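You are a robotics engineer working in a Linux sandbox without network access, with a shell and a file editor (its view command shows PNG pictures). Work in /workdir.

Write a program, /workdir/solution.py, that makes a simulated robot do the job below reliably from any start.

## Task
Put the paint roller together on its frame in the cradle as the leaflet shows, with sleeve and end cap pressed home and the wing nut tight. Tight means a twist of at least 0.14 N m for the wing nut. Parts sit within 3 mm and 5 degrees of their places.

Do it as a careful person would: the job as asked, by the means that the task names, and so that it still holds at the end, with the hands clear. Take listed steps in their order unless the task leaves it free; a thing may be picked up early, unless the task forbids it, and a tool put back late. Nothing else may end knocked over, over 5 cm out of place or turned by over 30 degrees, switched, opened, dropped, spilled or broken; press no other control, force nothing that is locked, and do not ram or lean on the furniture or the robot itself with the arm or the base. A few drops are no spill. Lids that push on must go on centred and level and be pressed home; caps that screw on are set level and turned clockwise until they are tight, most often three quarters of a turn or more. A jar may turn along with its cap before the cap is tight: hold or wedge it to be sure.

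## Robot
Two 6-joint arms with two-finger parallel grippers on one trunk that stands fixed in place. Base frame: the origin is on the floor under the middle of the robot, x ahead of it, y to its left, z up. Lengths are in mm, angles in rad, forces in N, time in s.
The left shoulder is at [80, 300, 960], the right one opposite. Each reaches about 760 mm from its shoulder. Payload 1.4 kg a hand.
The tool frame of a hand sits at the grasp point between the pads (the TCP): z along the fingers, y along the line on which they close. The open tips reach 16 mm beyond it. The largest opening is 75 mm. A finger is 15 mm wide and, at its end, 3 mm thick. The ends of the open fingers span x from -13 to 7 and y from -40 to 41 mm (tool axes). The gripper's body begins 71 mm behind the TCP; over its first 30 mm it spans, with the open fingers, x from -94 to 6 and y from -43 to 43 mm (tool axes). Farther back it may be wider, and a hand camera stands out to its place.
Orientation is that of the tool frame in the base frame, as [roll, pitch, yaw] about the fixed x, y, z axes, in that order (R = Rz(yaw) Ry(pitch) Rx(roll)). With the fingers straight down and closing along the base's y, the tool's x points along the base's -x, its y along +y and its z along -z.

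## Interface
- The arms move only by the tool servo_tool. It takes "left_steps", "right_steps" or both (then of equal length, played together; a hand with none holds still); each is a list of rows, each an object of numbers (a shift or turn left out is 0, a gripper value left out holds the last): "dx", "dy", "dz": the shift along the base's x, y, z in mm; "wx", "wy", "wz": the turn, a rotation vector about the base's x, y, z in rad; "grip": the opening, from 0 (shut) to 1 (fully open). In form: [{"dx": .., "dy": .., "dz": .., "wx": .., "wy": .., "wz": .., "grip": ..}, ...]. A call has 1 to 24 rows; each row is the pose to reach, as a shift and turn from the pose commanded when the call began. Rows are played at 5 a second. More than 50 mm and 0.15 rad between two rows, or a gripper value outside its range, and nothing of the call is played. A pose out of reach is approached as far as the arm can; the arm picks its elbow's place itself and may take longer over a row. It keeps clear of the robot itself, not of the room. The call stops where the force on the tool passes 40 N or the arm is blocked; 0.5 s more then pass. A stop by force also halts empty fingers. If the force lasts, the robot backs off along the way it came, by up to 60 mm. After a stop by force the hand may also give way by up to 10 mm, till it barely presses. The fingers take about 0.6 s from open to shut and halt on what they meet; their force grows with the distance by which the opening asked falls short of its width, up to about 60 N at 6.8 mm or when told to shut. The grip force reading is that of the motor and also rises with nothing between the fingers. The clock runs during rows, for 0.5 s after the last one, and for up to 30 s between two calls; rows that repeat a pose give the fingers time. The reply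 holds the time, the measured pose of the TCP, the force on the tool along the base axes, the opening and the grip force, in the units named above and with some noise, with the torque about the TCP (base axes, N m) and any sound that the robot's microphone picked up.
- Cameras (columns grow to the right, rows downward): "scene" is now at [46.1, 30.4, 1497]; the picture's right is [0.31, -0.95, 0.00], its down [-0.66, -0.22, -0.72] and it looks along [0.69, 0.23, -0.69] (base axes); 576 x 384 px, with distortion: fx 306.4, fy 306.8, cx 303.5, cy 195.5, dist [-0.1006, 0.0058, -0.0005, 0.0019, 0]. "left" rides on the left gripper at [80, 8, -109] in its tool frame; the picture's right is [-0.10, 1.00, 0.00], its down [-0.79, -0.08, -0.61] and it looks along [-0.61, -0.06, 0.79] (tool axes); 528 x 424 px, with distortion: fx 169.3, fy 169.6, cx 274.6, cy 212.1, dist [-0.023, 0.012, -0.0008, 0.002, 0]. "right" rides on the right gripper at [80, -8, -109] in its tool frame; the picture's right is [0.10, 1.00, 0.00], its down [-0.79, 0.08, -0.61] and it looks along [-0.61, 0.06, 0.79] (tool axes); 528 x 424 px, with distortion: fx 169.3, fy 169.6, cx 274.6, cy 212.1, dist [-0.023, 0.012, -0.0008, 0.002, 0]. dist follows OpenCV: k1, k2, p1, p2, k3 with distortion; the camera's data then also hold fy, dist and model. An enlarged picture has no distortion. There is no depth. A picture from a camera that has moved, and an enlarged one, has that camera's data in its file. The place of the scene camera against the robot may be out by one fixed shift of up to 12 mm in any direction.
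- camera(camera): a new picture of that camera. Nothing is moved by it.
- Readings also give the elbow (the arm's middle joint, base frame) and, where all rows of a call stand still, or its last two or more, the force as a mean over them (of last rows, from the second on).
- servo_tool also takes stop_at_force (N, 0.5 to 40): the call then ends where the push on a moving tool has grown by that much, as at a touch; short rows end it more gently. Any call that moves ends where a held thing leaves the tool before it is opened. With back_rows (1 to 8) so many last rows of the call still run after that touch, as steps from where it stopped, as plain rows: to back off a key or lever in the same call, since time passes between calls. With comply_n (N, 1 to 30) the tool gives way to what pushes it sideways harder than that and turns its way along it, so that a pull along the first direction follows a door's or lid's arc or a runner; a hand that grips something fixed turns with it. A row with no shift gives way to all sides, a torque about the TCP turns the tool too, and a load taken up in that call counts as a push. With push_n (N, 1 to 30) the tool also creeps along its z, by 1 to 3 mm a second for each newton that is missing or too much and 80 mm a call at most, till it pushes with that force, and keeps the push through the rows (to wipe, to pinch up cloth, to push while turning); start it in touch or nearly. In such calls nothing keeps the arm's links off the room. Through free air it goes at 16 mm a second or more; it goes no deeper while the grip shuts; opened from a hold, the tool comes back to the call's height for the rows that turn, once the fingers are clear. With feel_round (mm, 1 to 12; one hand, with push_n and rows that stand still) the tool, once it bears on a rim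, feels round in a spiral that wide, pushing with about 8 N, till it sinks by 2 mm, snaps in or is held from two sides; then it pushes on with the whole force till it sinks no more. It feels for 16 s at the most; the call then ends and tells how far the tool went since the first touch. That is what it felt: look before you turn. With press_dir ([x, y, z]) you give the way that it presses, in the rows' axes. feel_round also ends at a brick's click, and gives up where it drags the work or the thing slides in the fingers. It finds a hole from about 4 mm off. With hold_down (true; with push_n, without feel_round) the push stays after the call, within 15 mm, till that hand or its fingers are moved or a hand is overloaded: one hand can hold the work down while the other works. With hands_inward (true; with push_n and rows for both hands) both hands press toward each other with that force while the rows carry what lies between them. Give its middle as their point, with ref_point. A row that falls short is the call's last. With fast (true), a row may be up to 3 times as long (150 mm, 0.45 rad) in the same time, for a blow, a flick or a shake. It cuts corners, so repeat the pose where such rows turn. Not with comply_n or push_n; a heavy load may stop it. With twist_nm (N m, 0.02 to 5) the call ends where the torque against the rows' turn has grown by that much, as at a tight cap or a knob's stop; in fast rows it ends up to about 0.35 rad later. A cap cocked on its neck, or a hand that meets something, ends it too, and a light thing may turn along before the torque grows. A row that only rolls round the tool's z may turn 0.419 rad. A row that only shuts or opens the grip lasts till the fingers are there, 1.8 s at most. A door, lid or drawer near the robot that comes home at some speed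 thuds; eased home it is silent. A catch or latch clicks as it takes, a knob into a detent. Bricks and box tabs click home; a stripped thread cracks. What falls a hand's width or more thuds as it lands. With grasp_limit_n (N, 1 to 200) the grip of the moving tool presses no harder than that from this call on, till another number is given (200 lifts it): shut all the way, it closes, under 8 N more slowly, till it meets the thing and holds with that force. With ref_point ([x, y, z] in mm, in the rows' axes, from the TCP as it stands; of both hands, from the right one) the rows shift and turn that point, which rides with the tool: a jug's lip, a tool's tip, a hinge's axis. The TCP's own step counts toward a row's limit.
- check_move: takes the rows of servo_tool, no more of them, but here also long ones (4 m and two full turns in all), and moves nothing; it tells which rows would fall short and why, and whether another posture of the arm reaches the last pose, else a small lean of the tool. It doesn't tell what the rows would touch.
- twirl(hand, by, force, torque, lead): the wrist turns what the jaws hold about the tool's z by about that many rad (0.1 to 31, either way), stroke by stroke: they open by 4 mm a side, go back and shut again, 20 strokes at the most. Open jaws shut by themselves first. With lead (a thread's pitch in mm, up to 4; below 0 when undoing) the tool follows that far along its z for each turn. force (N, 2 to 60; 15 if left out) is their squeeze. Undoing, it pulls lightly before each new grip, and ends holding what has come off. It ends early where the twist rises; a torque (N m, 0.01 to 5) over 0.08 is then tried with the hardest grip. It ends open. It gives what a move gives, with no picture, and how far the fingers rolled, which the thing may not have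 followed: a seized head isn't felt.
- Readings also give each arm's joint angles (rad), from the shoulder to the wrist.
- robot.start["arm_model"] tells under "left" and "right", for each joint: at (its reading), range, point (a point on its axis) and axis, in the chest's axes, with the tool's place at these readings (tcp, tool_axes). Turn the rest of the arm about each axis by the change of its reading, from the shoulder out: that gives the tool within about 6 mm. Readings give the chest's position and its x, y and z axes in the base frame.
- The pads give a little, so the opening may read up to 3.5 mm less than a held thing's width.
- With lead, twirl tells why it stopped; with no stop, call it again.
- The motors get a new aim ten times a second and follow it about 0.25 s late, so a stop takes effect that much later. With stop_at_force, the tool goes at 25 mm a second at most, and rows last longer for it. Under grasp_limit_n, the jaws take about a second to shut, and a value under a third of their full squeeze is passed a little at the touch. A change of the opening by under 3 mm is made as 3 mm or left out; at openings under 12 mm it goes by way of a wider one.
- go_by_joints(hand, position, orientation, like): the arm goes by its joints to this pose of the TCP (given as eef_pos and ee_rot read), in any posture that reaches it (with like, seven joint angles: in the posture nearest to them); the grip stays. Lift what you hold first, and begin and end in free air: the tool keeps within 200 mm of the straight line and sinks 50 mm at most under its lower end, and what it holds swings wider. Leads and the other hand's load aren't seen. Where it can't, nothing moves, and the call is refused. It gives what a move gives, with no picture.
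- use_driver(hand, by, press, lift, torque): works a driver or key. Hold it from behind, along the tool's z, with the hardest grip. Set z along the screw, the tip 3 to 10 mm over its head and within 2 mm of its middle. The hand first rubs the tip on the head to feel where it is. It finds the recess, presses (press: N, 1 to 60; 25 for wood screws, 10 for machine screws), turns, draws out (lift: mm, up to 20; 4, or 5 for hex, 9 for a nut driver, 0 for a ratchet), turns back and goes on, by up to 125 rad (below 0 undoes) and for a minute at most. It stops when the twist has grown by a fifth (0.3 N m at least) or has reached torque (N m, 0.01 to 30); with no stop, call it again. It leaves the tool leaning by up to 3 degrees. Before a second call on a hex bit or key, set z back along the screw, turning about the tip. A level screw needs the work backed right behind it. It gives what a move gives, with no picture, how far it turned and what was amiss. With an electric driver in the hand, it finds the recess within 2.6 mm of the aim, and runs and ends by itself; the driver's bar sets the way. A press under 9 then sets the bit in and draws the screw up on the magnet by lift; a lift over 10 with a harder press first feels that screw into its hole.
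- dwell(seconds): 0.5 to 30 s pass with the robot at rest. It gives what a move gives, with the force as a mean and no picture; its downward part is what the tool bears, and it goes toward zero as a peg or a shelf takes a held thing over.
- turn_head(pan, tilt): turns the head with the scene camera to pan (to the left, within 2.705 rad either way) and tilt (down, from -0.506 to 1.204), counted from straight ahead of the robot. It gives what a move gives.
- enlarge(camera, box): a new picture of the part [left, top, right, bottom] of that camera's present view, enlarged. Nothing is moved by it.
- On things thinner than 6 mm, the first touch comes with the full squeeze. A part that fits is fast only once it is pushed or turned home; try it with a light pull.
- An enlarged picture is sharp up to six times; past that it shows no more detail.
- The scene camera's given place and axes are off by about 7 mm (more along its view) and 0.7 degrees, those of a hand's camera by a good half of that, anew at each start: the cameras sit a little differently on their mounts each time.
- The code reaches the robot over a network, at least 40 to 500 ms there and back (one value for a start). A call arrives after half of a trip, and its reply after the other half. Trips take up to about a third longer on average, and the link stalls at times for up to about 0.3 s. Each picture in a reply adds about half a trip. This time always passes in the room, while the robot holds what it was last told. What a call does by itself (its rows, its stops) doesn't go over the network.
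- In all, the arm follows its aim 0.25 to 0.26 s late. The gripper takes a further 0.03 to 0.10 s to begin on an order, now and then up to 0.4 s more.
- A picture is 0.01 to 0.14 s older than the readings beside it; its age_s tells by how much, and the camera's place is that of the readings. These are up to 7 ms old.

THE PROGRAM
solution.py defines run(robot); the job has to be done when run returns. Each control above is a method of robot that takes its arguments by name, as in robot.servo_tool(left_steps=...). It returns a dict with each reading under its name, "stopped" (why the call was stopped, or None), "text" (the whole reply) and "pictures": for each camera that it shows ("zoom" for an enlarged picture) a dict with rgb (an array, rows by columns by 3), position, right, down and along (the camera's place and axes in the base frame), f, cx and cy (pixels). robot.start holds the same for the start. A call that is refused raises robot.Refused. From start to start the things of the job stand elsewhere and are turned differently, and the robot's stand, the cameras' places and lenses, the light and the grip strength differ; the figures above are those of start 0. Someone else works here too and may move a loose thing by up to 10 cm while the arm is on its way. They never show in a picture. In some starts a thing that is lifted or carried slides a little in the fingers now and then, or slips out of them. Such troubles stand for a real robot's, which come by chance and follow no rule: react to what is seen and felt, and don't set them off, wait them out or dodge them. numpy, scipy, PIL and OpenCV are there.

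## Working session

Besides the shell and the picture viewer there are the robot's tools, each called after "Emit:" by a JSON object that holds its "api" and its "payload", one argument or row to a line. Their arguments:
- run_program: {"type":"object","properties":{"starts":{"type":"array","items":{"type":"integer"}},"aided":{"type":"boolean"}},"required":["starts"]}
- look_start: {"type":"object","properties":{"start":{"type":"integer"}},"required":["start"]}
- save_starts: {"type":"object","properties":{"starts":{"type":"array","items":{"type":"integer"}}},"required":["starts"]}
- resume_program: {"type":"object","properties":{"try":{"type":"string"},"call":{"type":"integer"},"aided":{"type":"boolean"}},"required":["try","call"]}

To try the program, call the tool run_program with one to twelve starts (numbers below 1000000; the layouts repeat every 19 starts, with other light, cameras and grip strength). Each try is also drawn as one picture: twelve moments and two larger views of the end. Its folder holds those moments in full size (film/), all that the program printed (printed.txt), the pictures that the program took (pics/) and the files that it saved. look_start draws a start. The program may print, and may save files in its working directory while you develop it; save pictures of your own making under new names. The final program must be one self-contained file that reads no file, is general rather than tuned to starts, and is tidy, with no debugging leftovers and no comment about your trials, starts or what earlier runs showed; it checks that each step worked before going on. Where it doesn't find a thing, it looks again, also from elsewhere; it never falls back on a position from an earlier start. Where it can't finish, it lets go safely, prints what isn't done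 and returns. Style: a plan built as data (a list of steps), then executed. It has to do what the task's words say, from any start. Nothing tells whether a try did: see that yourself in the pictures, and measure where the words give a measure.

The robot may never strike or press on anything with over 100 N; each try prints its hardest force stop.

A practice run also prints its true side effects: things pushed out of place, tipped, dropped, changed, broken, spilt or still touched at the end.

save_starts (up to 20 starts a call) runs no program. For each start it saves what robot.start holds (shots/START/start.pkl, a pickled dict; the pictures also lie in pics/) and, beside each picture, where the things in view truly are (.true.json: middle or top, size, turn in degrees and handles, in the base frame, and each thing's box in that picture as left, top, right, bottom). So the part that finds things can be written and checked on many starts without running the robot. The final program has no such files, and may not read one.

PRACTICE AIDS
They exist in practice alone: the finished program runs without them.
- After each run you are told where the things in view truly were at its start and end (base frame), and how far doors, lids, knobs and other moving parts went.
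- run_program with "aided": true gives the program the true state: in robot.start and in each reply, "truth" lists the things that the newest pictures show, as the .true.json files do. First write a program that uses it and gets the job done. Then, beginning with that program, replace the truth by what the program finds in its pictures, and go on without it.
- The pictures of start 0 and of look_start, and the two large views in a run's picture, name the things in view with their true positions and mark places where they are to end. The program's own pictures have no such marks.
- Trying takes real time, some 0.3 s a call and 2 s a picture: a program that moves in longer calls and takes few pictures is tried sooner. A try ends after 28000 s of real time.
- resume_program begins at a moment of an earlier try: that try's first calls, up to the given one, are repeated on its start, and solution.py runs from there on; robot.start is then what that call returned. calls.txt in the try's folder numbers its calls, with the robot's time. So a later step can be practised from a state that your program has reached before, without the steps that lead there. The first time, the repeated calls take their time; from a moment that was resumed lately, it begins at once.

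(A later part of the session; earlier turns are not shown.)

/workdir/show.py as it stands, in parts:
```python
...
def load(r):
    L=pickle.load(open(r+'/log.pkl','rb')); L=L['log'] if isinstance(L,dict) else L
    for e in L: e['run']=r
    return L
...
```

Emit:
{"api": "run_program", "payload": {
  "starts": [20,22,24,38,40,46,47,48,49,53,50,54],
  "aided": true
}}

```text
start 20: the program ran to its end; ended at 1180 s after 783 calls; force stops 0; side effects: none; picture: runs/047_start20/film.png
truly, at the start (base frame, mm): roller hub middle [501.0, 89.0, 752.0], turned 46.0 degrees; spacer tube middle [515.0, 360.0, 776.0], turned 132.0 degrees; brass bush middle [498.0, -17.0, 744.0], turned 103.0 degrees; roller sleeve middle [475.0, 237.0, 768.0], turned 65.0 degrees; roller end cap middle [539.0, -135.0, 753.0], turned -18.0 degrees; wing nut middle [384.0, -145.0, 749.0], turned 72.0 degrees; paint stirring stick middle [498.0, -590.0, 912.0], turned -93.0 degrees; roller frame middle [610.0, -7.0, 846.0], turned -90.0 degrees; paint roller leaflet middle [779.0, 137.0, 873.0], turned -92.0 degrees
truly, at the end (base frame, mm): roller hub middle [610.0, 95.0, 805.0], turned 59.0 degrees; spacer tube middle [611.0, 95.0, 853.0], turned 104.0 degrees; brass bush middle [610.0, 95.0, 921.0], turned 124.0 degrees; roller sleeve middle [610.0, 95.0, 853.0], turned 63.0 degrees; roller end cap middle [610.0, 95.0, 903.0], turned 18.0 degrees; wing nut middle [610.0, 95.0, 936.0], turned 71.0 degrees; paint stirring stick middle [498.0, -590.0, 912.0], turned -93.0 degrees
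truly, parts that move: desk fan speed dial turns from 0 (shut) to 120 (open) degrees: 0 at the start, 0 to 0 on the way, 0 at the end
mount: stopped in row 6 (right hand): the held thing left the tool; the commanded pose is now the measured one
The roller is assembled and its wing nut is tight.
calls 783 pics 247 clock 1178.5 real 1748

start 22: the program ran to its end; ended at 1109 s after 666 calls; force stops 0; side effects: none; picture: runs/047_start22/film.png
truly, at the start (base frame, mm): roller hub middle [508.0, 154.0, 752.0], turned -104.0 degrees; spacer tube middle [478.0, 230.0, 776.0], turned -55.0 degrees; brass bush middle [495.0, -22.0, 744.0], turned 39.0 degrees; roller sleeve middle [620.0, 377.0, 768.0], turned 106.0 degrees; roller end cap middle [553.0, 252.0, 753.0], turned -20.0 degrees; wing nut middle [453.0, 65.0, 749.0], turned -125.0 degrees; paint stirring stick middle [498.0, -590.0, 912.0], turned -93.0 degrees; roller frame middle [610.0, -7.0, 846.0], turned -90.0 degrees; paint roller leaflet middle [795.0, 90.0, 873.0], turned -93.0 degrees
truly, at the end (base frame, mm): roller hub middle [610.0, 96.0, 805.0], turned -136.0 degrees; spacer tube middle [610.0, 95.0, 853.0], turned -69.0 degrees; brass bush middle [610.0, 96.0, 920.0], turned 52.0 degrees; roller sleeve middle [610.0, 96.0, 853.0], turned -130.0 degrees; roller end cap middle [610.0, 96.0, 902.0], turned -49.0 degrees; wing nut middle [610.0, 95.0, 936.0], turned 124.0 degrees; paint stirring stick middle [498.0, -590.0, 912.0], turned -93.0 degrees
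truly, parts that move: desk fan speed dial turns from 0 (shut) to 120 (open) degrees: 0 at the start, 0 to 0 on the way, 0 at the end
mount: the wing nut has moved
The roller is assembled and its wing nut is tight.
calls 666 pics 233 clock 1106.8 real 1496

start 24: the program ran to its end; ended at 1449 s after 861 calls; force stops 0; side effects: none; picture: runs/047_start24/film.png
truly, at the start (base frame, mm): roller hub middle [542.0, 243.0, 752.0], turned -74.0 degrees; spacer tube middle [555.0, 123.0, 776.0], turned -132.0 degrees; brass bush middle [493.0, -376.0, 744.0], turned 124.0 degrees; roller sleeve middle [690.0, -32.0, 768.0], turned 166.0 degrees; roller end cap middle [478.0, -168.0, 753.0], turned -143.0 degrees; wing nut middle [508.0, -291.0, 749.0], turned 107.0 degrees; roller frame middle [610.0, -157.0, 846.0], turned -90.0 degrees
truly, at the end (base frame, mm): roller hub middle [610.0, -55.0, 805.0], turned -118.0 degrees; brass bush middle [610.0, -55.0, 920.0], turned 167.0 degrees; roller sleeve middle [610.0, -55.0, 853.0], turned 175.0 degrees; roller end cap middle [610.0, -55.0, 902.0], turned -139.0 degrees; wing nut middle [610.0, -55.0, 936.0], turned 59.0 degrees; roller frame middle [610.0, -157.0, 846.0], turned -90.0 degrees
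truly, parts that move: desk fan speed dial turns from 0 (shut) to 120 (open) degrees: 0 at the start, 0 to 0 on the way, 0 at the end; top left paint counter drawer slides from 0 (shut) to 475 (open) mm: 0 at the start, 0 to 0 on the way, 0 at the end; second left paint counter drawer slides from 0 (shut) to 475 (open) mm: 0 at the start, 0 to 0 on the way, 0 at the end
find_top: the end cap has moved
The roller is assembled and its wing nut is tight.
calls 861 pics 279 clock 1446.5 real 1933

start 38: the program ran to its end; ended at 1158 s after 750 calls; force stops 0; side effects: none; picture: runs/047_start38/film.png
truly, at the start (base frame, mm): roller hub middle [463.0, -45.0, 752.0], turned -159.0 degrees; spacer tube middle [452.0, 207.0, 776.0], turned 96.0 degrees; brass bush middle [500.0, -109.0, 744.0], turned 44.0 degrees; roller sleeve middle [603.0, 357.0, 768.0], turned 129.0 degrees; roller end cap middle [505.0, 101.0, 753.0], turned -31.0 degrees; wing nut middle [597.0, -27.0, 749.0], turned 149.0 degrees; paint stirring stick middle [548.0, -590.0, 912.0], turned -93.0 degrees; roller frame middle [660.0, -7.0, 846.0], turned -90.0 degrees
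truly, at the end (base frame, mm): roller hub middle [660.0, 95.0, 805.0], turned -143.0 degrees; spacer tube middle [660.0, 95.0, 853.0], turned 104.0 degrees; brass bush middle [660.0, 95.0, 920.0], turned 63.0 degrees; roller sleeve middle [660.0, 95.0, 853.0], turned 104.0 degrees; roller end cap middle [660.0, 95.0, 902.0], turned -23.0 degrees; wing nut middle [660.0, 95.0, 936.0], turned 126.0 degrees; paint stirring stick middle [548.0, -590.0, 912.0], turned -93.0 degrees
find_top: stopped in row 16 (left hand): the held thing left the tool; the commanded pose is now the measured one
The roller is assembled and its wing nut is tight.
calls 750 pics 258 clock 1156.4 real 1601

start 40: the program ran to its end; ended at 1069 s after 667 calls; force stops 0; side effects: none; picture: runs/047_start40/film.png
truly, at the start (base frame, mm): roller hub middle [500.0, 86.0, 752.0], turned -103.0 degrees; spacer tube middle [629.0, 37.0, 776.0], turned 171.0 degrees; brass bush middle [440.0, -352.0, 744.0], turned -63.0 degrees; roller sleeve middle [526.0, 299.0, 768.0], turned -39.0 degrees; roller end cap middle [407.0, 116.0, 753.0], turned -95.0 degrees; wing nut middle [406.0, -122.0, 749.0], turned 159.0 degrees; roller frame middle [560.0, -107.0, 846.0], turned -90.0 degrees; desk fan speed dial middle [687.0, -592.0, 957.0], turned to 0.0 degrees (shut 0.0, open 120.0)
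truly, at the end (base frame, mm): roller hub middle [560.0, -5.0, 805.0], turned -105.0 degrees; brass bush middle [560.0, -4.0, 921.0], turned -25.0 degrees; roller sleeve middle [560.0, -5.0, 853.0], turned -120.0 degrees; roller end cap middle [560.0, -4.0, 903.0], turned -92.0 degrees; wing nut middle [560.0, -5.0, 936.0], turned 119.0 degrees; roller frame middle [560.0, -107.0, 846.0], turned -90.0 degrees; paint stirring stick middle [448.0, -690.0, 912.0], turned -93.0 degrees
truly, parts that move: desk fan speed dial turns from 0 (shut) to 120 (open) degrees: 0 at the start, 0 to 0 on the way, 0 at the end; top left paint counter drawer slides from 0 (shut) to 475 (open) mm: 0 at the start, 0 to 0 on the way, 0 at the end; second left paint counter drawer slides from 0 (shut) to 475 (open) mm: 0 at the start, 0 to 0 on the way, 0 at the end; desk fan vanes turns from 0 (shut) to 180 (open) degrees: 0 at the start, 0 to 0 on the way, 0 at the end
The roller is assembled and its wing nut is tight.
calls 667 pics 225 clock 1066.8 real 1524

start 46: the program ran to its end; ended at 1694 s after 932 calls; force stops 0; side effects: none; picture: runs/047_start46/film.png
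truly, at the start (base frame, mm): roller hub middle [463.0, -86.0, 752.0], turned -180.0 degrees; spacer tube middle [491.0, 81.0, 776.0], turned 86.0 degrees; brass bush middle [384.0, -93.0, 744.0], turned -90.0 degrees; roller sleeve middle [534.0, 196.0, 768.0], turned 146.0 degrees; roller end cap middle [586.0, 91.0, 753.0], turned 119.0 degrees; wing nut middle [393.0, -30.0, 749.0], turned -129.0 degrees; roller frame middle [560.0, -107.0, 846.0], turned -90.0 degrees; desk fan speed dial middle [687.0, -592.0, 957.0], turned to 0.0 degrees (shut 0.0, open 120.0)
truly, at the end (base frame, mm): roller hub middle [560.0, -4.0, 805.0], turned -170.0 degrees; spacer tube middle [561.0, -4.0, 853.0], turned 104.0 degrees; brass bush middle [560.0, -4.0, 920.0], turned -99.0 degrees; roller sleeve middle [560.0, -4.0, 853.0], turned 50.0 degrees; roller end cap middle [560.0, -4.0, 902.0], turned 101.0 degrees; wing nut middle [560.0, -5.0, 936.0], turned 120.0 degrees; roller frame middle [560.0, -107.0, 846.0], turned -90.0 degrees; paint stirring stick middle [448.0, -690.0, 912.0], turned -93.0 degrees
truly, parts that move: desk fan speed dial turns from 0 (shut) to 120 (open) degrees: 0 at the start, 0 to 0 on the way, 0 at the end
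find_top: the end cap hasn't dropped into the sleeve
mount: stopped in row 11 (left hand): the held thing left the tool; the commanded pose is now the measured one
mount: stopped in row 7 (left hand): the held thing left the tool; the commanded pose is now the measured one
The roller is assembled and its wing nut is tight.
calls 932 pics 324 clock 1690.8 real 2095

start 47: the program ran to its end; ended at 1015 s after 640 calls; force stops 0; side effects: none; picture: runs/047_start47/film.png
truly, at the start (base frame, mm): roller hub middle [459.0, 145.0, 752.0], turned -13.0 degrees; spacer tube middle [456.0, 203.0, 776.0], turned 14.0 degrees; brass bush middle [436.0, -111.0, 744.0], turned -87.0 degrees; roller sleeve middle [493.0, 303.0, 768.0], turned 6.0 degrees; roller end cap middle [502.0, -79.0, 753.0], turned 72.0 degrees; wing nut middle [511.0, 27.0, 749.0], turned -76.0 degrees; paint stirring stick middle [498.0, -540.0, 912.0], turned -93.0 degrees; roller frame middle [610.0, 43.0, 846.0], turned -90.0 degrees; top left paint counter drawer middle [626.0, -560.0, 779.0], slid to 0.0 (shut 0.0, open 475.0); paint roller leaflet middle [830.0, 264.0, 873.0], turned -86.0 degrees
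truly, at the end (base frame, mm): roller hub middle [611.0, 146.0, 805.0], turned -57.0 degrees; spacer tube middle [610.0, 146.0, 853.0], turned -12.0 degrees; brass bush middle [611.0, 146.0, 920.0], turned -52.0 degrees; roller sleeve middle [611.0, 146.0, 853.0], turned 169.0 degrees; roller end cap middle [611.0, 146.0, 902.0], turned 98.0 degrees; wing nut middle [610.0, 145.0, 936.0], turned 76.0 degrees; paint stirring stick middle [498.0, -540.0, 912.0], turned -93.0 degrees
truly, parts that move: top left paint counter drawer slides from 0 (shut) to 475 (open) mm: 0 at the start, 0 to 0 on the way, 0 at the end; desk fan speed dial turns from 0 (shut) to 120 (open) degrees: 0 at the start, 0 to 0 on the way, 0 at the end
The roller is assembled and its wing nut is tight.
calls 640 pics 234 clock 1013.6 real 1383

start 48: the program ran to its end; ended at 1027 s after 640 calls; force stops 0; side effects: none; picture: runs/047_start48/film.png
truly, at the start (base frame, mm): roller hub middle [558.0, 362.0, 752.0], turned -166.0 degrees; spacer tube middle [572.0, 230.0, 776.0], turned 134.0 degrees; brass bush middle [513.0, 166.0, 744.0], turned -178.0 degrees; roller sleeve middle [637.0, 324.0, 768.0], turned 8.0 degrees; roller end cap middle [493.0, -58.0, 753.0], turned 105.0 degrees; wing nut middle [374.0, 131.0, 749.0], turned -86.0 degrees; paint stirring stick middle [498.0, -540.0, 912.0], turned -93.0 degrees; roller frame middle [610.0, 43.0, 846.0], turned -90.0 degrees; top left paint counter drawer middle [626.0, -560.0, 779.0], slid to 0.0 (shut 0.0, open 475.0)
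truly, at the end (base frame, mm): roller hub middle [610.0, 146.0, 805.0], turned 169.0 degrees; spacer tube middle [610.0, 146.0, 853.0], turned 130.0 degrees; brass bush middle [610.0, 146.0, 920.0], turned -174.0 degrees; roller sleeve middle [610.0, 146.0, 853.0], turned -107.0 degrees; roller end cap middle [610.0, 146.0, 902.0], turned -157.0 degrees; wing nut middle [610.0, 145.0, 936.0], turned 130.0 degrees; paint stirring stick middle [498.0, -540.0, 912.0], turned -93.0 degrees
truly, parts that move: top left paint counter drawer slides from 0 (shut) to 475 (open) mm: 0 at the start, 0 to 0 on the way, 0 at the end
The roller is assembled and its wing nut is tight.
calls 640 pics 230 clock 1025.6 real 1431

start 49: the program ran to its end; ended at 1271 s after 766 calls; force stops 0; side effects: none; picture: runs/047_start49/film.png
truly, at the start (base frame, mm): roller hub middle [445.0, 103.0, 752.0], turned -52.0 degrees; spacer tube middle [577.0, 375.0, 776.0], turned -83.0 degrees; brass bush middle [524.0, 163.0, 744.0], turned 123.0 degrees; roller sleeve middle [552.0, 260.0, 768.0], turned -21.0 degrees; roller end cap middle [439.0, -41.0, 753.0], turned 114.0 degrees; wing nut middle [529.0, -67.0, 749.0], turned -1.0 degrees; paint stirring stick middle [498.0, -590.0, 912.0], turned -93.0 degrees; roller frame middle [610.0, -7.0, 846.0], turned -90.0 degrees
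truly, at the end (base frame, mm): roller hub middle [610.0, 96.0, 805.0], turned -43.0 degrees; spacer tube middle [610.0, 96.0, 853.0], turned -113.0 degrees; brass bush middle [610.0, 96.0, 920.0], turned 123.0 degrees; roller sleeve middle [610.0, 96.0, 853.0], turned 165.0 degrees; roller end cap middle [610.0, 96.0, 902.0], turned 137.0 degrees; wing nut middle [610.0, 95.0, 936.0], turned 126.0 degrees; paint stirring stick middle [498.0, -590.0, 912.0], turned -93.0 degrees
truly, parts that move: desk fan speed dial turns from 0 (shut) to 120 (open) degrees: 0 at the start, 0 to 0 on the way, 0 at the end; desk fan vanes turns from 0 (shut) to 180 (open) degrees: 0 at the start, 0 to 0 on the way, 0 at the end
The roller is assembled and its wing nut is tight.
calls 766 pics 248 clock 1268.6 real 1750

start 53: the program ran to its end; ended at 1461 s after 873 calls; force stops 0; side effects: none; picture: runs/047_start53/film.png
truly, at the start (base frame, mm): roller hub middle [504.0, 219.0, 752.0], turned -134.0 degrees; spacer tube middle [500.0, -2.0, 776.0], turned 77.0 degrees; brass bush middle [491.0, -214.0, 744.0], turned -156.0 degrees; roller sleeve middle [505.0, 100.0, 768.0], turned 154.0 degrees; roller end cap middle [484.0, -127.0, 753.0], turned 61.0 degrees; wing nut middle [515.0, -57.0, 749.0], turned -169.0 degrees; roller frame middle [610.0, -157.0, 846.0], turned -90.0 degrees
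truly, at the end (base frame, mm): roller hub middle [610.0, -54.0, 805.0], turned -160.0 degrees; spacer tube middle [610.0, -54.0, 853.0], turned 74.0 degrees; brass bush middle [610.0, -54.0, 920.0], turned -143.0 degrees; roller sleeve middle [610.0, -54.0, 853.0], turned -155.0 degrees; roller end cap middle [610.0, -54.0, 902.0], turned 33.0 degrees; wing nut middle [610.0, -55.0, 936.0], turned 110.0 degrees; roller frame middle [610.0, -157.0, 846.0], turned -90.0 degrees
find_top: the end cap hasn't dropped into the sleeve
find_top: the end cap and the sleeve aren't where they should be
find_top: the end cap hasn't dropped into the sleeve
mount: the wing nut isn't where it was
The roller is assembled and its wing nut is tight.
calls 873 pics 300 clock 1458.5 real 1789

start 50: the program ran to its end; ended at 1159 s after 726 calls; force stops 1, the hardest at 40 N; side effects: none; picture: runs/047_start50/film.png
truly, at the start (base frame, mm): roller hub middle [543.0, 191.0, 752.0], turned 159.0 degrees; spacer tube middle [405.0, -122.0, 776.0], turned -15.0 degrees; brass bush middle [584.0, 55.0, 744.0], turned -179.0 degrees; roller sleeve middle [347.0, 230.0, 768.0], turned 1.0 degrees; roller end cap middle [379.0, 57.0, 753.0], turned -82.0 degrees; wing nut middle [358.0, 136.0, 749.0], turned 97.0 degrees; roller frame middle [510.0, -7.0, 846.0], turned -90.0 degrees; paint stirring stick middle [398.0, -590.0, 912.0], turned -93.0 degrees; paint roller leaflet middle [737.0, 64.0, 873.0], turned -83.0 degrees; desk fan speed dial middle [637.0, -492.0, 957.0], turned to 0.0 degrees (shut 0.0, open 120.0); top left paint counter drawer middle [526.0, -610.0, 779.0], slid to 0.0 (shut 0.0, open 475.0)
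truly, at the end (base frame, mm): roller hub middle [510.0, 95.0, 805.0], turned 176.0 degrees; spacer tube middle [510.0, 95.0, 853.0], turned -22.0 degrees; brass bush middle [510.0, 95.0, 920.0], turned 146.0 degrees; roller sleeve middle [510.0, 95.0, 853.0], turned 163.0 degrees; roller end cap middle [510.0, 95.0, 902.0], turned -96.0 degrees; wing nut middle [510.0, 95.0, 936.0], turned 131.0 degrees; paint stirring stick middle [398.0, -590.0, 912.0], turned -93.0 degrees; roller frame middle [510.0, -7.0, 846.0], turned -90.0 degrees; desk fan speed dial middle [637.0, -492.0, 957.0], turned to 0.0 degrees (shut 0.0, open 120.0)
truly, parts that move: desk fan speed dial turns from 0 (shut) to 120 (open) degrees: 0 at the start, 0 to 0 on the way, 0 at the end; top left paint counter drawer slides from 0 (shut) to 475 (open) mm: 0 at the start, 0 to 0 on the way, 0 at the end
make_room: stopped in row 2 (left hand): the force on the tool passed its limit at 40 N (the readings are from after the stop); the commanded pose is now the measured one
mount: stopped in row 5 (left hand): the held thing left the tool; the commanded pose is now the measured one
mount: stopped in row 6 (left hand): the held thing left the tool; the commanded pose is now the measured one
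The roller is assembled and its wing nut is tight.
calls 726 pics 259 clock 1157.2 real 1566

start 54: the program ran to its end; ended at 1214 s after 728 calls; force stops 0; side effects: none; picture: runs/047_start54/film.png
truly, at the start (base frame, mm): roller hub middle [515.0, 165.0, 752.0], turned 7.0 degrees; spacer tube middle [473.0, 47.0, 776.0], turned -159.0 degrees; brass bush middle [430.0, -159.0, 744.0], turned -15.0 degrees; roller sleeve middle [635.0, 95.0, 768.0], turned 95.0 degrees; roller end cap middle [382.0, 4.0, 753.0], turned -61.0 degrees; wing nut middle [522.0, -322.0, 749.0], turned -177.0 degrees; roller frame middle [560.0, -107.0, 846.0], turned -90.0 degrees; desk fan speed dial middle [687.0, -592.0, 957.0], turned to 0.0 degrees (shut 0.0, open 120.0)
truly, at the end (base frame, mm): roller hub middle [560.0, -4.0, 805.0], turned 17.0 degrees; spacer tube middle [560.0, -4.0, 853.0], turned -168.0 degrees; brass bush middle [560.0, -4.0, 920.0], turned 7.0 degrees; roller sleeve middle [560.0, -4.0, 853.0], turned 156.0 degrees; roller end cap middle [560.0, -4.0, 902.0], turned -61.0 degrees; wing nut middle [560.0, -5.0, 936.0], turned 120.0 degrees; roller frame middle [560.0, -107.0, 846.0], turned -90.0 degrees; paint stirring stick middle [448.0, -690.0, 912.0], turned -93.0 degrees
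truly, parts that move: desk fan speed dial turns from 0 (shut) to 120 (open) degrees: 0 at the start, 0 to 0 on the way, 0 at the end; top left paint counter drawer slides from 0 (shut) to 475 (open) mm: 0 at the start, 0 to 0 on the way, 0 at the end; desk fan vanes turns from 0 (shut) to 180 (open) degrees: 0 at the start, 0 to 0 on the way, 0 at the end; second left paint counter drawer slides from 0 (shut) to 475 (open) mm: 0 at the start, 0 to 0 on the way, 0 at the end
mount: stopped in row 6 (left hand): the held thing left the tool; the commanded pose is now the measured one
The roller is assembled and its wing nut is tight.
calls 728 pics 240 clock 1211.7 real 1627
```

```bash
cd /workdir; for r in 20 22 24 38 40 46 47 48 49 53 50 54; do echo == $r $(grep -c "HEARD snap" runs/047_start$r/notes.txt) snaps; grep -E "HEARD" runs/047_start$r/notes.txt | grep -v snap| cut -c1-100;  grep stroke runs/047_start$r/notes.txt | tail -3 | cut -c1-150;  done
```

```text
== 20 2 snaps
[764 t1148]    stroke 33>-72 F40 tz 0.07 swept 106 turned 105 h -1.3 w 16.40 yaw 18 true 109.00
[771 t1160]    stroke 18>-58 F40 tz 0.33 swept 33 turned 31 h -1.5 w 38.70 yaw 167 true 78.00
[777 t1171]    stroke 42>3 F25 tz 1.11 swept 10 turned 6 h -1.2 w 22.10 yaw 161 true 71.00
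== 22 2 snaps
[641 t1070]    stroke 21>-55 F40 tz 0.07 swept 76 turned 76 h -0.1 w 38.80 yaw 125 true -146.00
[653 t1089]    stroke 35>-70 F40 tz 0.25 swept 84 turned 82 h -0.6 w 16.30 yaw 43 true 132.00
[660 t1099]    stroke -60>-95 F40 tz 1.74 swept 26 turned 10 h -0.5 w 18.20 yaw 33 true 124.00
== 24 2 snaps
[841 t1412]    stroke 21>-85 F40 tz 0.06 swept 106 turned 106 h -1.5 w 16.50 yaw 6 true 96.00
[848 t1426]    stroke 6>-70 F40 tz 0.34 swept 32 turned 31 h -0.6 w 38.60 yaw 155 true 65.00
[854 t1437]    stroke 30>-10 F25 tz 1.23 swept 10 turned 6 h -0.1 w 23.80 yaw 149 true 59.00
== 38 2 snaps
[724 t1117]    stroke 21>-55 F40 tz 0.01 swept 76 turned 74 h -0.9 w 38.60 yaw 128 true -143.00
[737 t1138]    stroke 38>-70 F40 tz 0.24 swept 86 turned 84 h -1.5 w 2.90 yaw 43 true 132.00
[743 t1148]    stroke -60>-95 F40 tz 1.11 swept 9 turned 8 h -1.5 w 8.40 yaw 35 true 126.00
== 40 2 snaps
[648 t1039]    stroke 24>-80 F40 tz 0.26 swept 73 turned 70 h -2.0 w 16.30 yaw 44 true 133.00
[654 t1048]    stroke -70>-105 F40 tz 0.92 swept 17 turned 14 h -1.3 w 16.80 yaw 30 true 120.00
[661 t1058]    stroke -70>-105 F40 tz 0.76 swept 17 turned 1 h -1.5 w 17.00 yaw 30 true 119.00
== 46 2 snaps
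[908 t1650]    stroke 11>-65 F40 tz 0.06 swept 76 turned 77 h -0.4 w 38.60 yaw 114 true -155.00
[920 t1673]    stroke 24>-80 F40 tz 0.3 swept 83 turned 77 h -0.4 w 16.20 yaw 37 true 126.00
[926 t1682]    stroke -70>-105 F40 tz 0.79 swept 17 turned 7 h -0.7 w 16.90 yaw 30 true 120.00
== 47 2 snaps
[621 t984]    stroke 39>-65 F40 tz 0.1 swept 104 turned 102 h -0.2 w 16.40 yaw 26 true 115.00
[628 t996]    stroke 26>-50 F40 tz 0.26 swept 33 turned 33 h -0.5 w 38.70 yaw 173 true 83.00
[634 t1006]    stroke 46>6 F25 tz 0.88 swept 10 turned 7 h -0.3 w 24.40 yaw 166 true 76.00
== 48 2 snaps
[616 t992]    stroke 27>-50 F40 tz 0.07 swept 77 turned 77 h -0.4 w 38.70 yaw 130 true -140.00
[629 t1012]    stroke 40>-65 F40 tz 0.27 swept 95 turned 87 h -0.6 w 16.40 yaw 43 true 132.00
[634 t1018]    stroke -55>-90 F40 tz 1.49 swept 9 turned 4 h -0.7 w 6.80 yaw 39 true 130.00
== 49 2 snaps
[741 t1229]    stroke 21>-55 F40 tz 0.13 swept 76 turned 75 h -0.4 w 38.60 yaw 126 true -143.00
[753 t1250]    stroke 36>-70 F40 tz 0.26 swept 84 turned 80 h -0.6 w 16.20 yaw 45 true 135.00
[760 t1260]    stroke -60>-95 F40 tz 1.44 swept 26 turned 10 h -0.6 w 18.60 yaw 35 true 126.00
== 53 2 snaps
[847 t1418]    stroke 5>-70 F40 tz 0.03 swept 75 turned 73 h -0.8 w 38.60 yaw 112 true -159.00
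[859 t1438]    stroke 22>-85 F40 tz 0.23 swept 86 turned 83 h -1.4 w 16.40 yaw 29 true 119.00
[866 t1448]    stroke -70>-105 F40 tz 0.66 swept 26 turned 11 h -1.2 w 16.80 yaw 18 true 110.00
== 50 2 snaps
[703 t1124]    stroke 18>-58 F40 tz 0.08 swept 75 turned 74 h -0.2 w 38.70 yaw 124 true -147.00
[714 t1141]    stroke 34>-72 F40 tz 0.25 swept 74 turned 71 h -0.4 w 16.20 yaw 52 true 141.00
[720 t1150]    stroke -63>-98 F40 tz 1.51 swept 18 turned 12 h -0.7 w 18.00 yaw 41 true 131.00
== 54 2 snaps
[706 t1180]    stroke 24>-82 F40 tz 0.23 swept 75 turned 71 h -0.6 w 16.10 yaw 43 true 132.00
[713 t1191]    stroke -72>-108 F25 tz 1.1 swept 17 turned 13 h -0.5 w 18.20 yaw 31 true 120.00
[722 t1204]    stroke -72>-108 F40 tz 1.42 swept 17 turned 1 h -0.5 w 17.40 yaw 30 true 120.00
```

```bash
cd /workdir; cat > t44.py <<'E'
from show import load
import sys,glob
for r in sorted(glob.glob(sys.argv[1])):
    try: L=load(r)
    except FileNotFoundError: continue
    seq=[(e['n'],e['tag'],t['yaw'],t['centre'][2]) for e in L for t in e.get('truth',[]) or [] if t['name']=='wing nut']
    th=[s for s in seq if s[1]=='thread wing nut'][-3:]; lv=[s for s in seq if s[0]>th[-1][0]][:3] if th else []
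    print(r[5:],[(s[2],s[3]) for s in th],'|',[(s[2],s[3]) for s in lv],'end',seq[-1][2:], 'short',round((seq[-1][2]-lv[-1][2]+90)%180-90) if lv else '')
E
python3 t44.py 'runs/04[67]_*'
```

```text
046_start20 [] | [] end (72.0, 749.0) short 
046_start23 [(131.0, 943.0), (131.0, 943.0), (131.0, 943.0)] | [(131.0, 943.0), (131.0, 943.0), (131.0, 943.0)] end (131.0, 936.0) short 0
046_start24 [(116.0, 943.0), (116.0, 943.0), (116.0, 943.0)] | [(116.0, 943.0), (116.0, 943.0), (116.0, 943.0)] end (116.0, 936.0) short 0
046_start25 [(60.0, 943.0), (60.0, 943.0), (60.0, 943.0)] | [(60.0, 943.0), (60.0, 943.0), (60.0, 943.0)] end (59.0, 936.0) short -1
046_start26 [(68.0, 943.0), (68.0, 943.0), (68.0, 943.0)] | [(68.0, 943.0), (68.0, 943.0), (68.0, 943.0)] end (65.0, 936.0) short -3
046_start31 [(65.0, 943.0), (65.0, 943.0), (65.0, 943.0)] | [(65.0, 943.0), (65.0, 943.0), (65.0, 943.0)] end (64.0, 936.0) short -1
046_start32 [(121.0, 943.0), (121.0, 943.0), (121.0, 943.0)] | [(121.0, 943.0), (121.0, 943.0), (121.0, 943.0)] end (120.0, 936.0) short -1
046_start33 [(66.0, 943.0), (66.0, 943.0), (66.0, 943.0)] | [(66.0, 943.0), (66.0, 943.0), (66.0, 943.0)] end (65.0, 936.0) short -1
046_start35 [(120.0, 943.0), (120.0, 943.0), (120.0, 943.0)] | [(120.0, 943.0), (120.0, 943.0), (120.0, 943.0)] end (120.0, 936.0) short 0
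046_start36 [(59.0, 943.0), (59.0, 943.0), (59.0, 943.0)] | [(59.0, 943.0), (59.0, 943.0), (59.0, 943.0)] end (58.0, 936.0) short -1
046_start37 [(120.0, 943.0), (120.0, 943.0), (120.0, 943.0)] | [(120.0, 943.0), (120.0, 943.0), (120.0, 943.0)] end (120.0, 936.0) short 0
047_start20 [(70.0, 943.0), (70.0, 943.0), (70.0, 943.0)] | [(70.0, 943.0), (70.0, 943.0), (70.0, 943.0)] end (71.0, 936.0) short 1
047_start22 [(124.0, 943.0), (124.0, 943.0), (124.0, 943.0)] | [(124.0, 943.0), (124.0, 943.0), (124.0, 943.0)] end (124.0, 936.0) short 0
047_start24 [(60.0, 943.0), (60.0, 943.0), (60.0, 943.0)] | [(60.0, 943.0), (60.0, 943.0), (60.0, 943.0)] end (59.0, 936.0) short -1
047_start38 [(126.0, 943.0), (126.0, 943.0), (126.0, 943.0)] | [(126.0, 943.0), (126.0, 943.0), (126.0, 943.0)] end (126.0, 936.0) short 0
047_start40 [(120.0, 943.0), (120.0, 943.0), (120.0, 943.0)] | [(120.0, 943.0), (120.0, 943.0), (120.0, 943.0)] end (119.0, 936.0) short -1
047_start46 [(120.0, 943.0), (120.0, 943.0), (120.0, 943.0)] | [(120.0, 943.0), (120.0, 943.0), (120.0, 943.0)] end (120.0, 936.0) short 0
047_start47 [(76.0, 943.0), (76.0, 943.0), (76.0, 943.0)] | [(76.0, 943.0), (76.0, 943.0), (76.0, 943.0)] end (76.0, 936.0) short 0
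047_start48 [(130.0, 943.0), (130.0, 943.0), (130.0, 943.0)] | [(130.0, 943.0), (130.0, 943.0), (130.0, 943.0)] end (130.0, 936.0) short 0
047_start49 [(124.0, 943.0), (124.0, 943.0), (124.0, 943.0)] | [(124.0, 943.0), (124.0, 943.0), (124.0, 943.0)] end (126.0, 936.0) short 2
047_start50 [(131.0, 943.0), (131.0, 943.0), (131.0, 943.0)] | [(131.0, 943.0), (131.0, 943.0), (131.0, 943.0)] end (131.0, 936.0) short 0
047_start53 [(110.0, 943.0), (110.0, 943.0), (110.0, 943.0)] | [(110.0, 943.0), (110.0, 943.0), (110.0, 943.0)] end (110.0, 936.0) short 0
047_start54 [(120.0, 943.0), (120.0, 943.0), (120.0, 943.0)] | [(120.0, 943.0), (120.0, 943.0), (120.0, 943.0)] end (120.0, 936.0) short 0
```

```bash
cd /workdir; for r in 20 38 46 50 54; do echo == $r; grep -B3 -A6 -E "STOP" runs/047_start$r/notes.txt | grep -v TROUBLE | cut -c1-140; done
```

```text
== 20
[420 t588] > survey ()
[423 t598]     choose = (r/14.5/92,T[ 371. -136.  749.],None)
[423 t598] > pick (wing nut,r/14.5/92,T[ 371. -136.  749.])
[435 t616] STOP stopped in row 6 (right hand): the held thing left the tool; the commanded pose is now the measured one
[435 t616] > recover ()
[440 t625] > mount (wing nut)
[440 t625] > survey ()
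[442 t625]     choose = (l/14.5/40,T[ 388. -140.  740.],None)
[442 t625] > pick (wing nut,l/14.5/40,T[ 388. -140.  740.])
== 38
[128 t208] > pick (sleeve,l/60/140,T[564. 327. 768.])
[142 t230]    held [-0.24 -0.57  2.68 -0.06  0.67 -0.18] w 55.70
[142 t230] > set_down (sleeve,T[495. 245. 840.])
[143 t235] STOP stopped in row 16 (left hand): the held thing left the tool; the commanded pose is now the measured one
[143 t235] > recover ()
[147 t243] > find_top ()
[147 t243] > stand (sleeve)
[147 t243] > survey ()
[149 t243] > survey ()
--
[545 t753] > tighten ()
[545 t753]     swivel = (left,1.57,-1.48,0.79)
[557 t780]    stroke 36>-55 F15 tz 0.06 swept 91 turned 91 h 6.7 w 39.10 yaw 125 true 35.00
[561 t794] STOP stopped in row 19 (left hand): the held thing left the tool; the commanded pose is now the measured one
[564 t796]    stroke 35>-70 F15 tz 0.0 swept 105 turned 106 h 6.2 w 3.00 yaw 20 true -70.00
[570 t809]    stroke 20>-55 F15 tz 0.07 swept 75 turned 72 h 5.9 w 39.00 yaw 127 true -144.00
[576 t823]    stroke 37>-70 F15 tz 0.04 swept 107 turned 105 h 5.3 w 16.50 yaw 22 true 111.00
[581 t834]    stroke 22>-55 F15 tz 0.06 swept 77 turned 74 h 5.4 w 39.00 yaw 128 true 36.00
[587 t849]    stroke 38>-70 F15 tz 0.06 swept 108 turned 105 h 4.6 w 16.50 yaw 22 true -68.00
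[593 t862]    stroke 22>-55 F15 tz 0.03 swept 77 turned 74 h 4.8 w 39.00 yaw 128 true -144.00
== 46
[313 t563] > pick (sleeve,l/60/92,T[402. 175. 768.])
[328 t588]    held [-0.01  0.32  0.95  0.28 -0.21 -0.18] w 54.60
[328 t588] > thread (sleeve)
[329 t592] STOP stopped in row 11 (left hand): the held thing left the tool; the commanded pose is now the measured one
[329 t592] > recover ()
[333 t602] > mount (sleeve)
[333 t602] > survey ()
[335 t602] > find_top ()
[335 t602] > stand (sleeve)
--
[337 t602] > pick (sleeve,l/60/-44,T[633. 111. 768.])
[354 t633]    held [-0.56 -0.74 -1.25 -0.31  0.03 -0.03] w 54.60
[354 t633] > set_down (sleeve,T[449. 178. 740.])
[355 t637] STOP stopped in row 7 (left hand): the held thing left the tool; the commanded pose is now the measured one
[355 t637] > recover ()
[359 t646] > mount (sleeve)
[359 t646] > survey ()
[361 t646] > find_top ()
[361 t646] > stand (sleeve)
== 50
[30 t44] > pick (bush,l/10/28,T[592.  53. 740.])
[44 t111]    held [ 0.79  0.02 -0.52 -0.54 -0.46 -0.34] w 20.70
[44 t111] > set_down (bush,T[433. 423. 740.])
[54 t128] STOP stopped in row 2 (left hand): the force on the tool passed its limit at 40 N (the readings are from after the stop); the comm
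[54 t128] > recover ()
[57 t133] > make_room ()
[57 t133]     ease = 0.55
[57 t133]     ease = 0.55
[57 t133]     ease = 0.52
--
[369 t557] > survey ()
[372 t566]     choose = (l/10/24,T[430. 420. 740.],None)
[372 t566] > pick (bush,l/10/24,T[430. 420. 740.])
[383 t582] STOP stopped in row 5 (left hand): the held thing left the tool; the commanded pose is now the measured one
[383 t582] > recover ()
[387 t589] > mount (bush)
[387 t589] > survey ()
[389 t589]     choose = (l/10/36,T[424. 422. 740.],None)
[389 t589] > pick (bush,l/10/36,T[424. 422. 740.])
[399 t604] STOP stopped in row 6 (left hand): the held thing left the tool; the commanded pose is now the measured one
[399 t604] > recover ()
[403 t611] > mount (bush)
[403 t611] > survey ()
[406 t611]     choose = (l/10/48,T[428. 426. 740.],None)
[406 t611] > pick (bush,l/10/48,T[428. 426. 740.])
== 54
[28 t43] > survey ()
[29 t43]     choose = (l/19.5/48,T[519. 163. 740.],None)
[29 t43] > pick (hub,l/19.5/48,T[519. 163. 740.])
[42 t98] STOP stopped in row 6 (left hand): the held thing left the tool; the commanded pose is now the measured one
[42 t98] > recover ()
[46 t107] > mount (hub)
[46 t107] > survey ()
[47 t107]     choose = (r/19.5/48,T[520. 162. 740.],None)
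[47 t107] > pick (hub,r/19.5/48,T[520. 162. 740.])
```

```bash
cd /workdir; for r in 46 53; do echo == $r; sed -n '/> find_top/,/> mount (sleeve/p' runs/047_start$r/notes.txt | grep -v -E "survey|choose" | cut -c1-150; done
```

```text
== 46
[125 t241] > find_top ()
[125 t241] > stand (sleeve)
[129 t252] > pick (sleeve,l/60/60,T[566. 240. 768.])
[148 t288]    held [-0.95  0.19 -0.54  0.3   0.78  0.3 ] w 55.50
[148 t288] > set_down (sleeve,T[449. 178. 740.])
[161 t311] > pick (end cap,l/24/28,T[591.  96. 740.])
[174 t334]    held [-0.5  -0.08 -0.79 -0.25  0.38 -0.17] w 44.70
[174 t334] > try_cap ()
[197 t365]   unseen end cap left
[201 t370] TROUBLE the end cap hasn't dropped into the sleeve
[201 t370] > recover ()
[204 t380] > find_top ()
[204 t380] > stand (sleeve)
[206 t380] > pick (end cap,r/24/84,T[445. 179. 832.])
[219 t404]    held [ 1.37  0.1  -0.82  0.21 -0.55 -0.2 ] w 44.00
[219 t404] > try_cap ()
[224 t409]   unseen sleeve left
[241 t431]    PROUD 0.53 [-0.27  0.64 86.53] [-0.09 -0.16] truth tilt 180
[245 t441] > move_aside (end cap)
[245 t441] > pick (end cap,r/24/40,T[441. 174. 827.])
[270 t482]    held [-0.38  0.34  0.2   0.76  0.08 -0.38] w 43.70
[270 t482] > set_down (end cap,T[ 419. -212.  740.])
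[278 t498] > mount (sleeve)
[335 t602] > find_top ()
[335 t602] > stand (sleeve)
[337 t602] > pick (sleeve,l/60/-44,T[633. 111. 768.])
[354 t633]    held [-0.56 -0.74 -1.25 -0.31  0.03 -0.03] w 54.60
[354 t633] > set_down (sleeve,T[449. 178. 740.])
[355 t637] STOP stopped in row 7 (left hand): the held thing left the tool; the commanded pose is now the measured one
[355 t637] TROUBLE stopped in row 7 (left hand): the held thing left the tool; the commanded pose is now the measured one
[355 t637] > recover ()
[359 t646] > mount (sleeve)
[361 t646] > find_top ()
[361 t646] > stand (sleeve)
[363 t646] > pick (sleeve,l/60/-56,T[607. 110. 768.])
[375 t671]    held [-0.39  0.27 -1.09  0.29 -0.43 -0.17] w 55.20
[375 t671] > set_down (sleeve,T[449. 178. 740.])
[392 t702] > pick (end cap,r/24/40,T[ 420. -214.  740.])
[406 t726]    held [-0.87 -0.16 -0.14 -0.4  -0.11  0.03] w 43.30
[406 t726] > try_cap ()
[436 t766]    PROUD -0.08 [ 0.32  0.2  85.92] [-0.26 -0.25] truth tilt 180
[440 t775] > move_aside (end cap)
[440 t775] > pick (end cap,r/24/52,T[448. 178. 826.])
[453 t799]    held [ 0.62  0.31  0.27  0.62 -0.53 -0.46] w 43.50
[453 t799] > set_down (end cap,T[ 419. -212.  740.])
[456 t804]   unseen end cap right
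[464 t819] > pick (sleeve,l/74/136,T[448. 178. 840.])
[476 t844]    held [-0.02 -0.29 -0.45  0.04  1.17 -0.09] w 55.40
[476 t844] > set_down (sleeve,T[399. 178. 768.])
[489 t869] > pick (sleeve,l/60/92,T[395. 176. 768.])
[500 t888]    held [ 0.73 -0.42  0.35 -0.59 -1.37 -0.08] w 54.70
[500 t888] > thread (sleeve)
[505 t900]   unseen sleeve left
[506 t900]    at [  3.91  -0.65 214.71] lean [-0.67  0.13] w 54.60
[509 t907]    at [-3.1   1.22 84.97] lean [ 1.29 -0.68] w 54.60
[516 t915]    at [-2.75 -1.95 83.45] lean [0.63 0.03] w 54.60
[520 t920]    at [-0.51  0.21 84.46] lean [-0.28 -0.4 ] w 54.60
[523 t924]    at [-1.29  0.83 74.5 ] lean [-0.02 -0.38] w 54.60
[523 t924]     thread = (left,right)
[523 t924] > leave (sleeve)
[527 t929]     measure = 9.78
[527 t929] > press (sleeve,42)
[534 t945]    at [ 0.17  0.27 72.64] lean [-4.73  0.1 ] w 41.90
[537 t949]    at [ 0.18  0.17 72.63] lean [-4.75  0.15] w 41.90
[544 t958]    at [ 0.21  0.08 72.61] lean [-4.76  0.21] w 41.90
[548 t962]    at [ 0.22  0.05 72.59] lean [-4.76  0.23] w 41.90
[552 t968]     measure = 1.43
[554 t973] HEARD snap
[556 t973]     measure = -0.13
[560 t977]     measure = 0.27
[560 t977] > mount (end cap)
[563 t988] > pick (end cap,r/24/44,T[ 420. -216.  740.])
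[576 t1008]    held [ 1.06 -0.   -0.34 -0.14 -0.57  0.15] w 42.90
[576 t1008] > thread (end cap)
[582 t1018]    at [ -3.74   1.83 225.47] lean [0.42 0.45] w 42.90
[585 t1022]    at [ -2.73   3.24 200.68] lean [0.75 0.16] w 42.90
[592 t1031]    at [  1.15  -1.4  199.64] lean [-0.27  1.22] w 42.90
[600 t1041]    at [  1.04  -1.14 197.3 ] lean [-0.07  0.92] w 42.90
[604 t1046]    at [ -0.31   1.02 197.18] lean [0.36 0.2 ] w 42.90
[607 t1048]    at [  0.3   -0.11 197.09] lean [0.15 0.56] w 42.90
[610 t1053]    at [ -0.46   0.05 179.1 ] lean [1.73 1.6 ] w 42.90
[611 t1056]     thread = (right,left)
[611 t1056] > leave (end cap)
[615 t1060]     measure = 1.58
[615 t1060] > press (end cap,24)
[621 t1074]    at [ -0.06   0.05 150.2 ] lean [0.01 0.23] w 33.50
[624 t1078]    at [ -0.12   0.07 150.23] lean [0.07 0.17] w 23.60
[632 t1089]    at [ -0.15   0.07 150.24] lean [0.12 0.16] w 23.60
[634 t1094] HEARD snap
[636 t1094]     measure = 0.50
[640 t1098]     measure = 0.50
[640 t1098] > mount (bush)
[643 t1110] > pick (bush,r/10/40,T[391. -89. 740.])
[657 t1132]    held [-1.02  0.05 -0.55  0.28  0.36 -0.33] w 21.00
[657 t1132] > thread (bush)
[664 t1143]    at [ -1.25   4.24 223.85] lean [ 0.05 -0.15] w 21.00
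[667 t1147]    at [ -0.1   -0.11 201.14] lean [0.84 0.76] w 21.00
[671 t1152]    at [  0.96  -1.43 198.43] lean [0.7  1.21] w 21.00
[675 t1156]    at [  0.66  -0.73 198.51] lean [0.93 0.84] w 21.00
[678 t1160]    at [  0.02   0.44 198.53] lean [1.22 0.42] w 21.00
[681 t1164]    at [ -0.69  -0.06 180.13] lean [2.24 0.87] w 21.00
[682 t1167]     thread = (right,left)
[682 t1167] > leave (bush)
[686 t1170]     measure = 0.50
[686 t1170] > mount (wing nut)
[689 t1182] > pick (wing nut,r/14.5/92,T[407. -32. 749.])
[701 t1204]    held [ 0.24  0.16 -0.79 -0.21  0.29  0.08] w 38.70
[701 t1204] > thread (wing nut)
[708 t1220]    at [ -1.16  -1.26 220.79] lean [0.36 0.74] w 38.70
[711 t1224]    at [ -0.16   0.15 205.37] lean [ 0.58 -0.02] w 38.70
[716 t1230]    at [  0.97  -1.24 198.8 ] lean [0.69 0.15] w 38.70
[722 t1237]    at [ -0.21   1.07 199.52] lean [0.5  0.05] w 38.70
[726 t1242]    at [  0.42   0.38 200.19] lean [0.18 0.4 ] w 38.70
[732 t1249]    at [  0.98  -0.64 199.75] lean [0.26 0.34] w 38.70
[736 t1254]    at [  0.5   -0.05 199.13] lean [0.6  0.03] w 38.70
[739 t1258]    at [  0.5    0.15 192.62] lean [0.08 0.19] w 38.70
[739 t1258]     thread = (right,left)
[739 t1258] > leave (wing nut)
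[743 t1263]     measure = 7.41
[743 t1263] > tighten ()
[743 t1263]     swivel = (left,1.40,-1.66,0.61)
[753 t1289]    stroke 30>-65 F15 tz 0.05 swept 95 turned 94 h 6.9 w 38.90 yaw 117 true 26.00
[759 t1305]    stroke 27>-80 F15 tz 0.06 swept 107 turned 106 h 6.3 w 16.60 yaw 11 true -79.00
[764 t1317]    stroke 11>-65 F15 tz 0.05 swept 76 turned 75 h 6.2 w 38.90 yaw 116 true -155.00
[770 t1333]    stroke 26>-80 F15 tz 0.08 swept 106 turned 106 h 5.5 w 16.50 yaw 11 true 100.00
[776 t1348]    stroke 11>-65 F15 tz 0.09 swept 76 turned 76 h 5.3 w 38.90 yaw 115 true 25.00
[782 t1364]    stroke 25>-80 F15 tz 0.07 swept 105 turned 103 h 5.0 w 16.60 yaw 12 true -78.00
[788 t1378]    stroke 12>-65 F15 tz 0.05 swept 77 turned 76 h 4.8 w 38.90 yaw 116 true -155.00
[794 t1394]    stroke 26>-80 F15 tz 0.06 swept 106 turned 105 h 4.2 w 16.60 yaw 11 true 101.00
[800 t1409]    stroke 11>-65 F15 tz 0.1 swept 76 turned 75 h 4.0 w 38.90 yaw 116 true 26.00
[806 t1425]    stroke 26>-80 F15 tz 0.04 swept 106 turned 105 h 3.6 w 16.70 yaw 11 true -79.00
[811 t1438]    stroke 11>-65 F15 tz 0.08 swept 76 turned 76 h 3.2 w 38.90 yaw 115 true -155.00
[817 t1454]    stroke 25>-80 F15 tz 0.04 swept 105 turned 104 h 2.9 w 16.60 yaw 11 true 101.00
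[823 t1468]    stroke 11>-65 F15 tz 0.1 swept 76 turned 76 h 2.7 w 38.90 yaw 115 true 25.00
[829 t1484]    stroke 25>-80 F15 tz 0.05 swept 105 turned 104 h 2.4 w 16.60 yaw 11 true -78.00
[835 t1499]    stroke 11>-65 F15 tz 0.07 swept 76 turned 76 h 2.1 w 38.90 yaw 115 true -155.00
[841 t1515]    stroke 25>-80 F15 tz 0.05 swept 105 turned 103 h 1.5 w 16.60 yaw 12 true 101.00
[846 t1528]    stroke 12>-65 F15 tz 0.06 swept 77 turned 78 h 1.3 w 38.90 yaw 114 true 25.00
[852 t1543]    stroke 24>-80 F15 tz 0.04 swept 104 turned 102 h 0.8 w 16.60 yaw 12 true -78.00
[858 t1558]    stroke 12>-65 F15 tz 0.07 swept 77 turned 78 h 0.8 w 38.90 yaw 115 true -155.00
[872 t1584]    stroke 25>-80 F40 tz 0.04 swept 105 turned 104 h 0.1 w 16.20 yaw 10 true 100.00
[883 t1604]    stroke 10>-65 F40 tz 0.11 swept 75 turned 75 h 0.2 w 38.60 yaw 115 true 25.00
[897 t1630]    stroke 25>-80 F40 tz 0.09 swept 105 turned 105 h -0.4 w 16.40 yaw 11 true -79.00
[908 t1650]    stroke 11>-65 F40 tz 0.06 swept 76 turned 77 h -0.4 w 38.60 yaw 114 true -155.00
[920 t1673]    stroke 24>-80 F40 tz 0.3 swept 83 turned 77 h -0.4 w 16.20 yaw 37 true 126.00
[926 t1682]    stroke -70>-105 F40 tz 0.79 swept 17 turned 7 h -0.7 w 16.90 yaw 30 true 120.00
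[927 t1685] > inspect ()
[929 t1691]     measure = 0.03
[930 t1691]     measure = 0.82
[932 t1691]     measure = -0.01
== 53
[127 t222] > find_top ()
[127 t222] > stand (sleeve)
[131 t233] > pick (sleeve,l/60/60,T[526. 149. 768.])
[150 t264]    held [-0.8  -0.09  0.83 -0.02 -0.16  0.23] w 55.20
[150 t264] > set_down (sleeve,T[438.  69. 740.])
[163 t286] > pick (end cap,l/24/32,T[ 487. -125.  740.])
[175 t306]    held [ 0.71 -0.34  0.77 -1.01 -0.92  0.39] w 43.50
[175 t306] > try_cap ()
[192 t327]   unseen end cap left
[196 t331] TROUBLE the end cap hasn't dropped into the sleeve
[196 t331] > recover ()
[199 t340] > find_top ()
[199 t340] > stand (sleeve)
[201 t340] > pick (end cap,r/24/84,T[433.  70. 832.])
[217 t364]    held [-0.6   0.08 -0.94 -0.12 -1.5   0.1 ] w 43.50
[217 t364] > try_cap ()
[222 t373]   unseen sleeve right
[222 t373]   unseen sleeve right
[223 t373]   unseen sleeve left
[223 t373]   unseen sleeve left
[223 t373] TROUBLE the end cap and the sleeve aren't where they should be
[223 t373] > recover ()
[225 t378] > put_back (end cap)
[226 t378] > set_down (end cap,T[ 425. -321.  763.])
[238 t406] > find_top ()
[238 t406] > stand (sleeve)
[239 t406]   unseen sleeve scene
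[240 t406]   unseen sleeve scene
[240 t406]   unseen sleeve scene
[243 t406] > pick (end cap,r/24/84,T[ 424. -317.  763.])
[259 t432]    held [ 0.18  0.03  0.93 -0.1  -0.24 -0.3 ] w 44.90
[259 t432] > try_cap ()
[281 t462]   unseen end cap right
[285 t466] TROUBLE the end cap hasn't dropped into the sleeve
[285 t466] > recover ()
[288 t476] > find_top ()
[288 t476] > stand (sleeve)
[290 t476] > pick (end cap,r/24/36,T[476.  27. 832.])
[302 t495]    held [ 0.38  0.   -0.58 -0.23 -0.17 -0.14] w 44.10
[302 t495] > try_cap ()
[323 t519]    PROUD 0.17 [-0.08 -0.05 86.17] [0.21 0.18] truth tilt 180
[326 t527] > move_aside (end cap)
[326 t527] > pick (end cap,r/24/52,T[475.  28. 826.])
[341 t548]    held [-0.42  0.05  0.25 -0.05 -0.83 -0.84] w 44.10
[341 t548] > set_down (end cap,T[468. 189. 740.])
[350 t562] > mount (sleeve)
```

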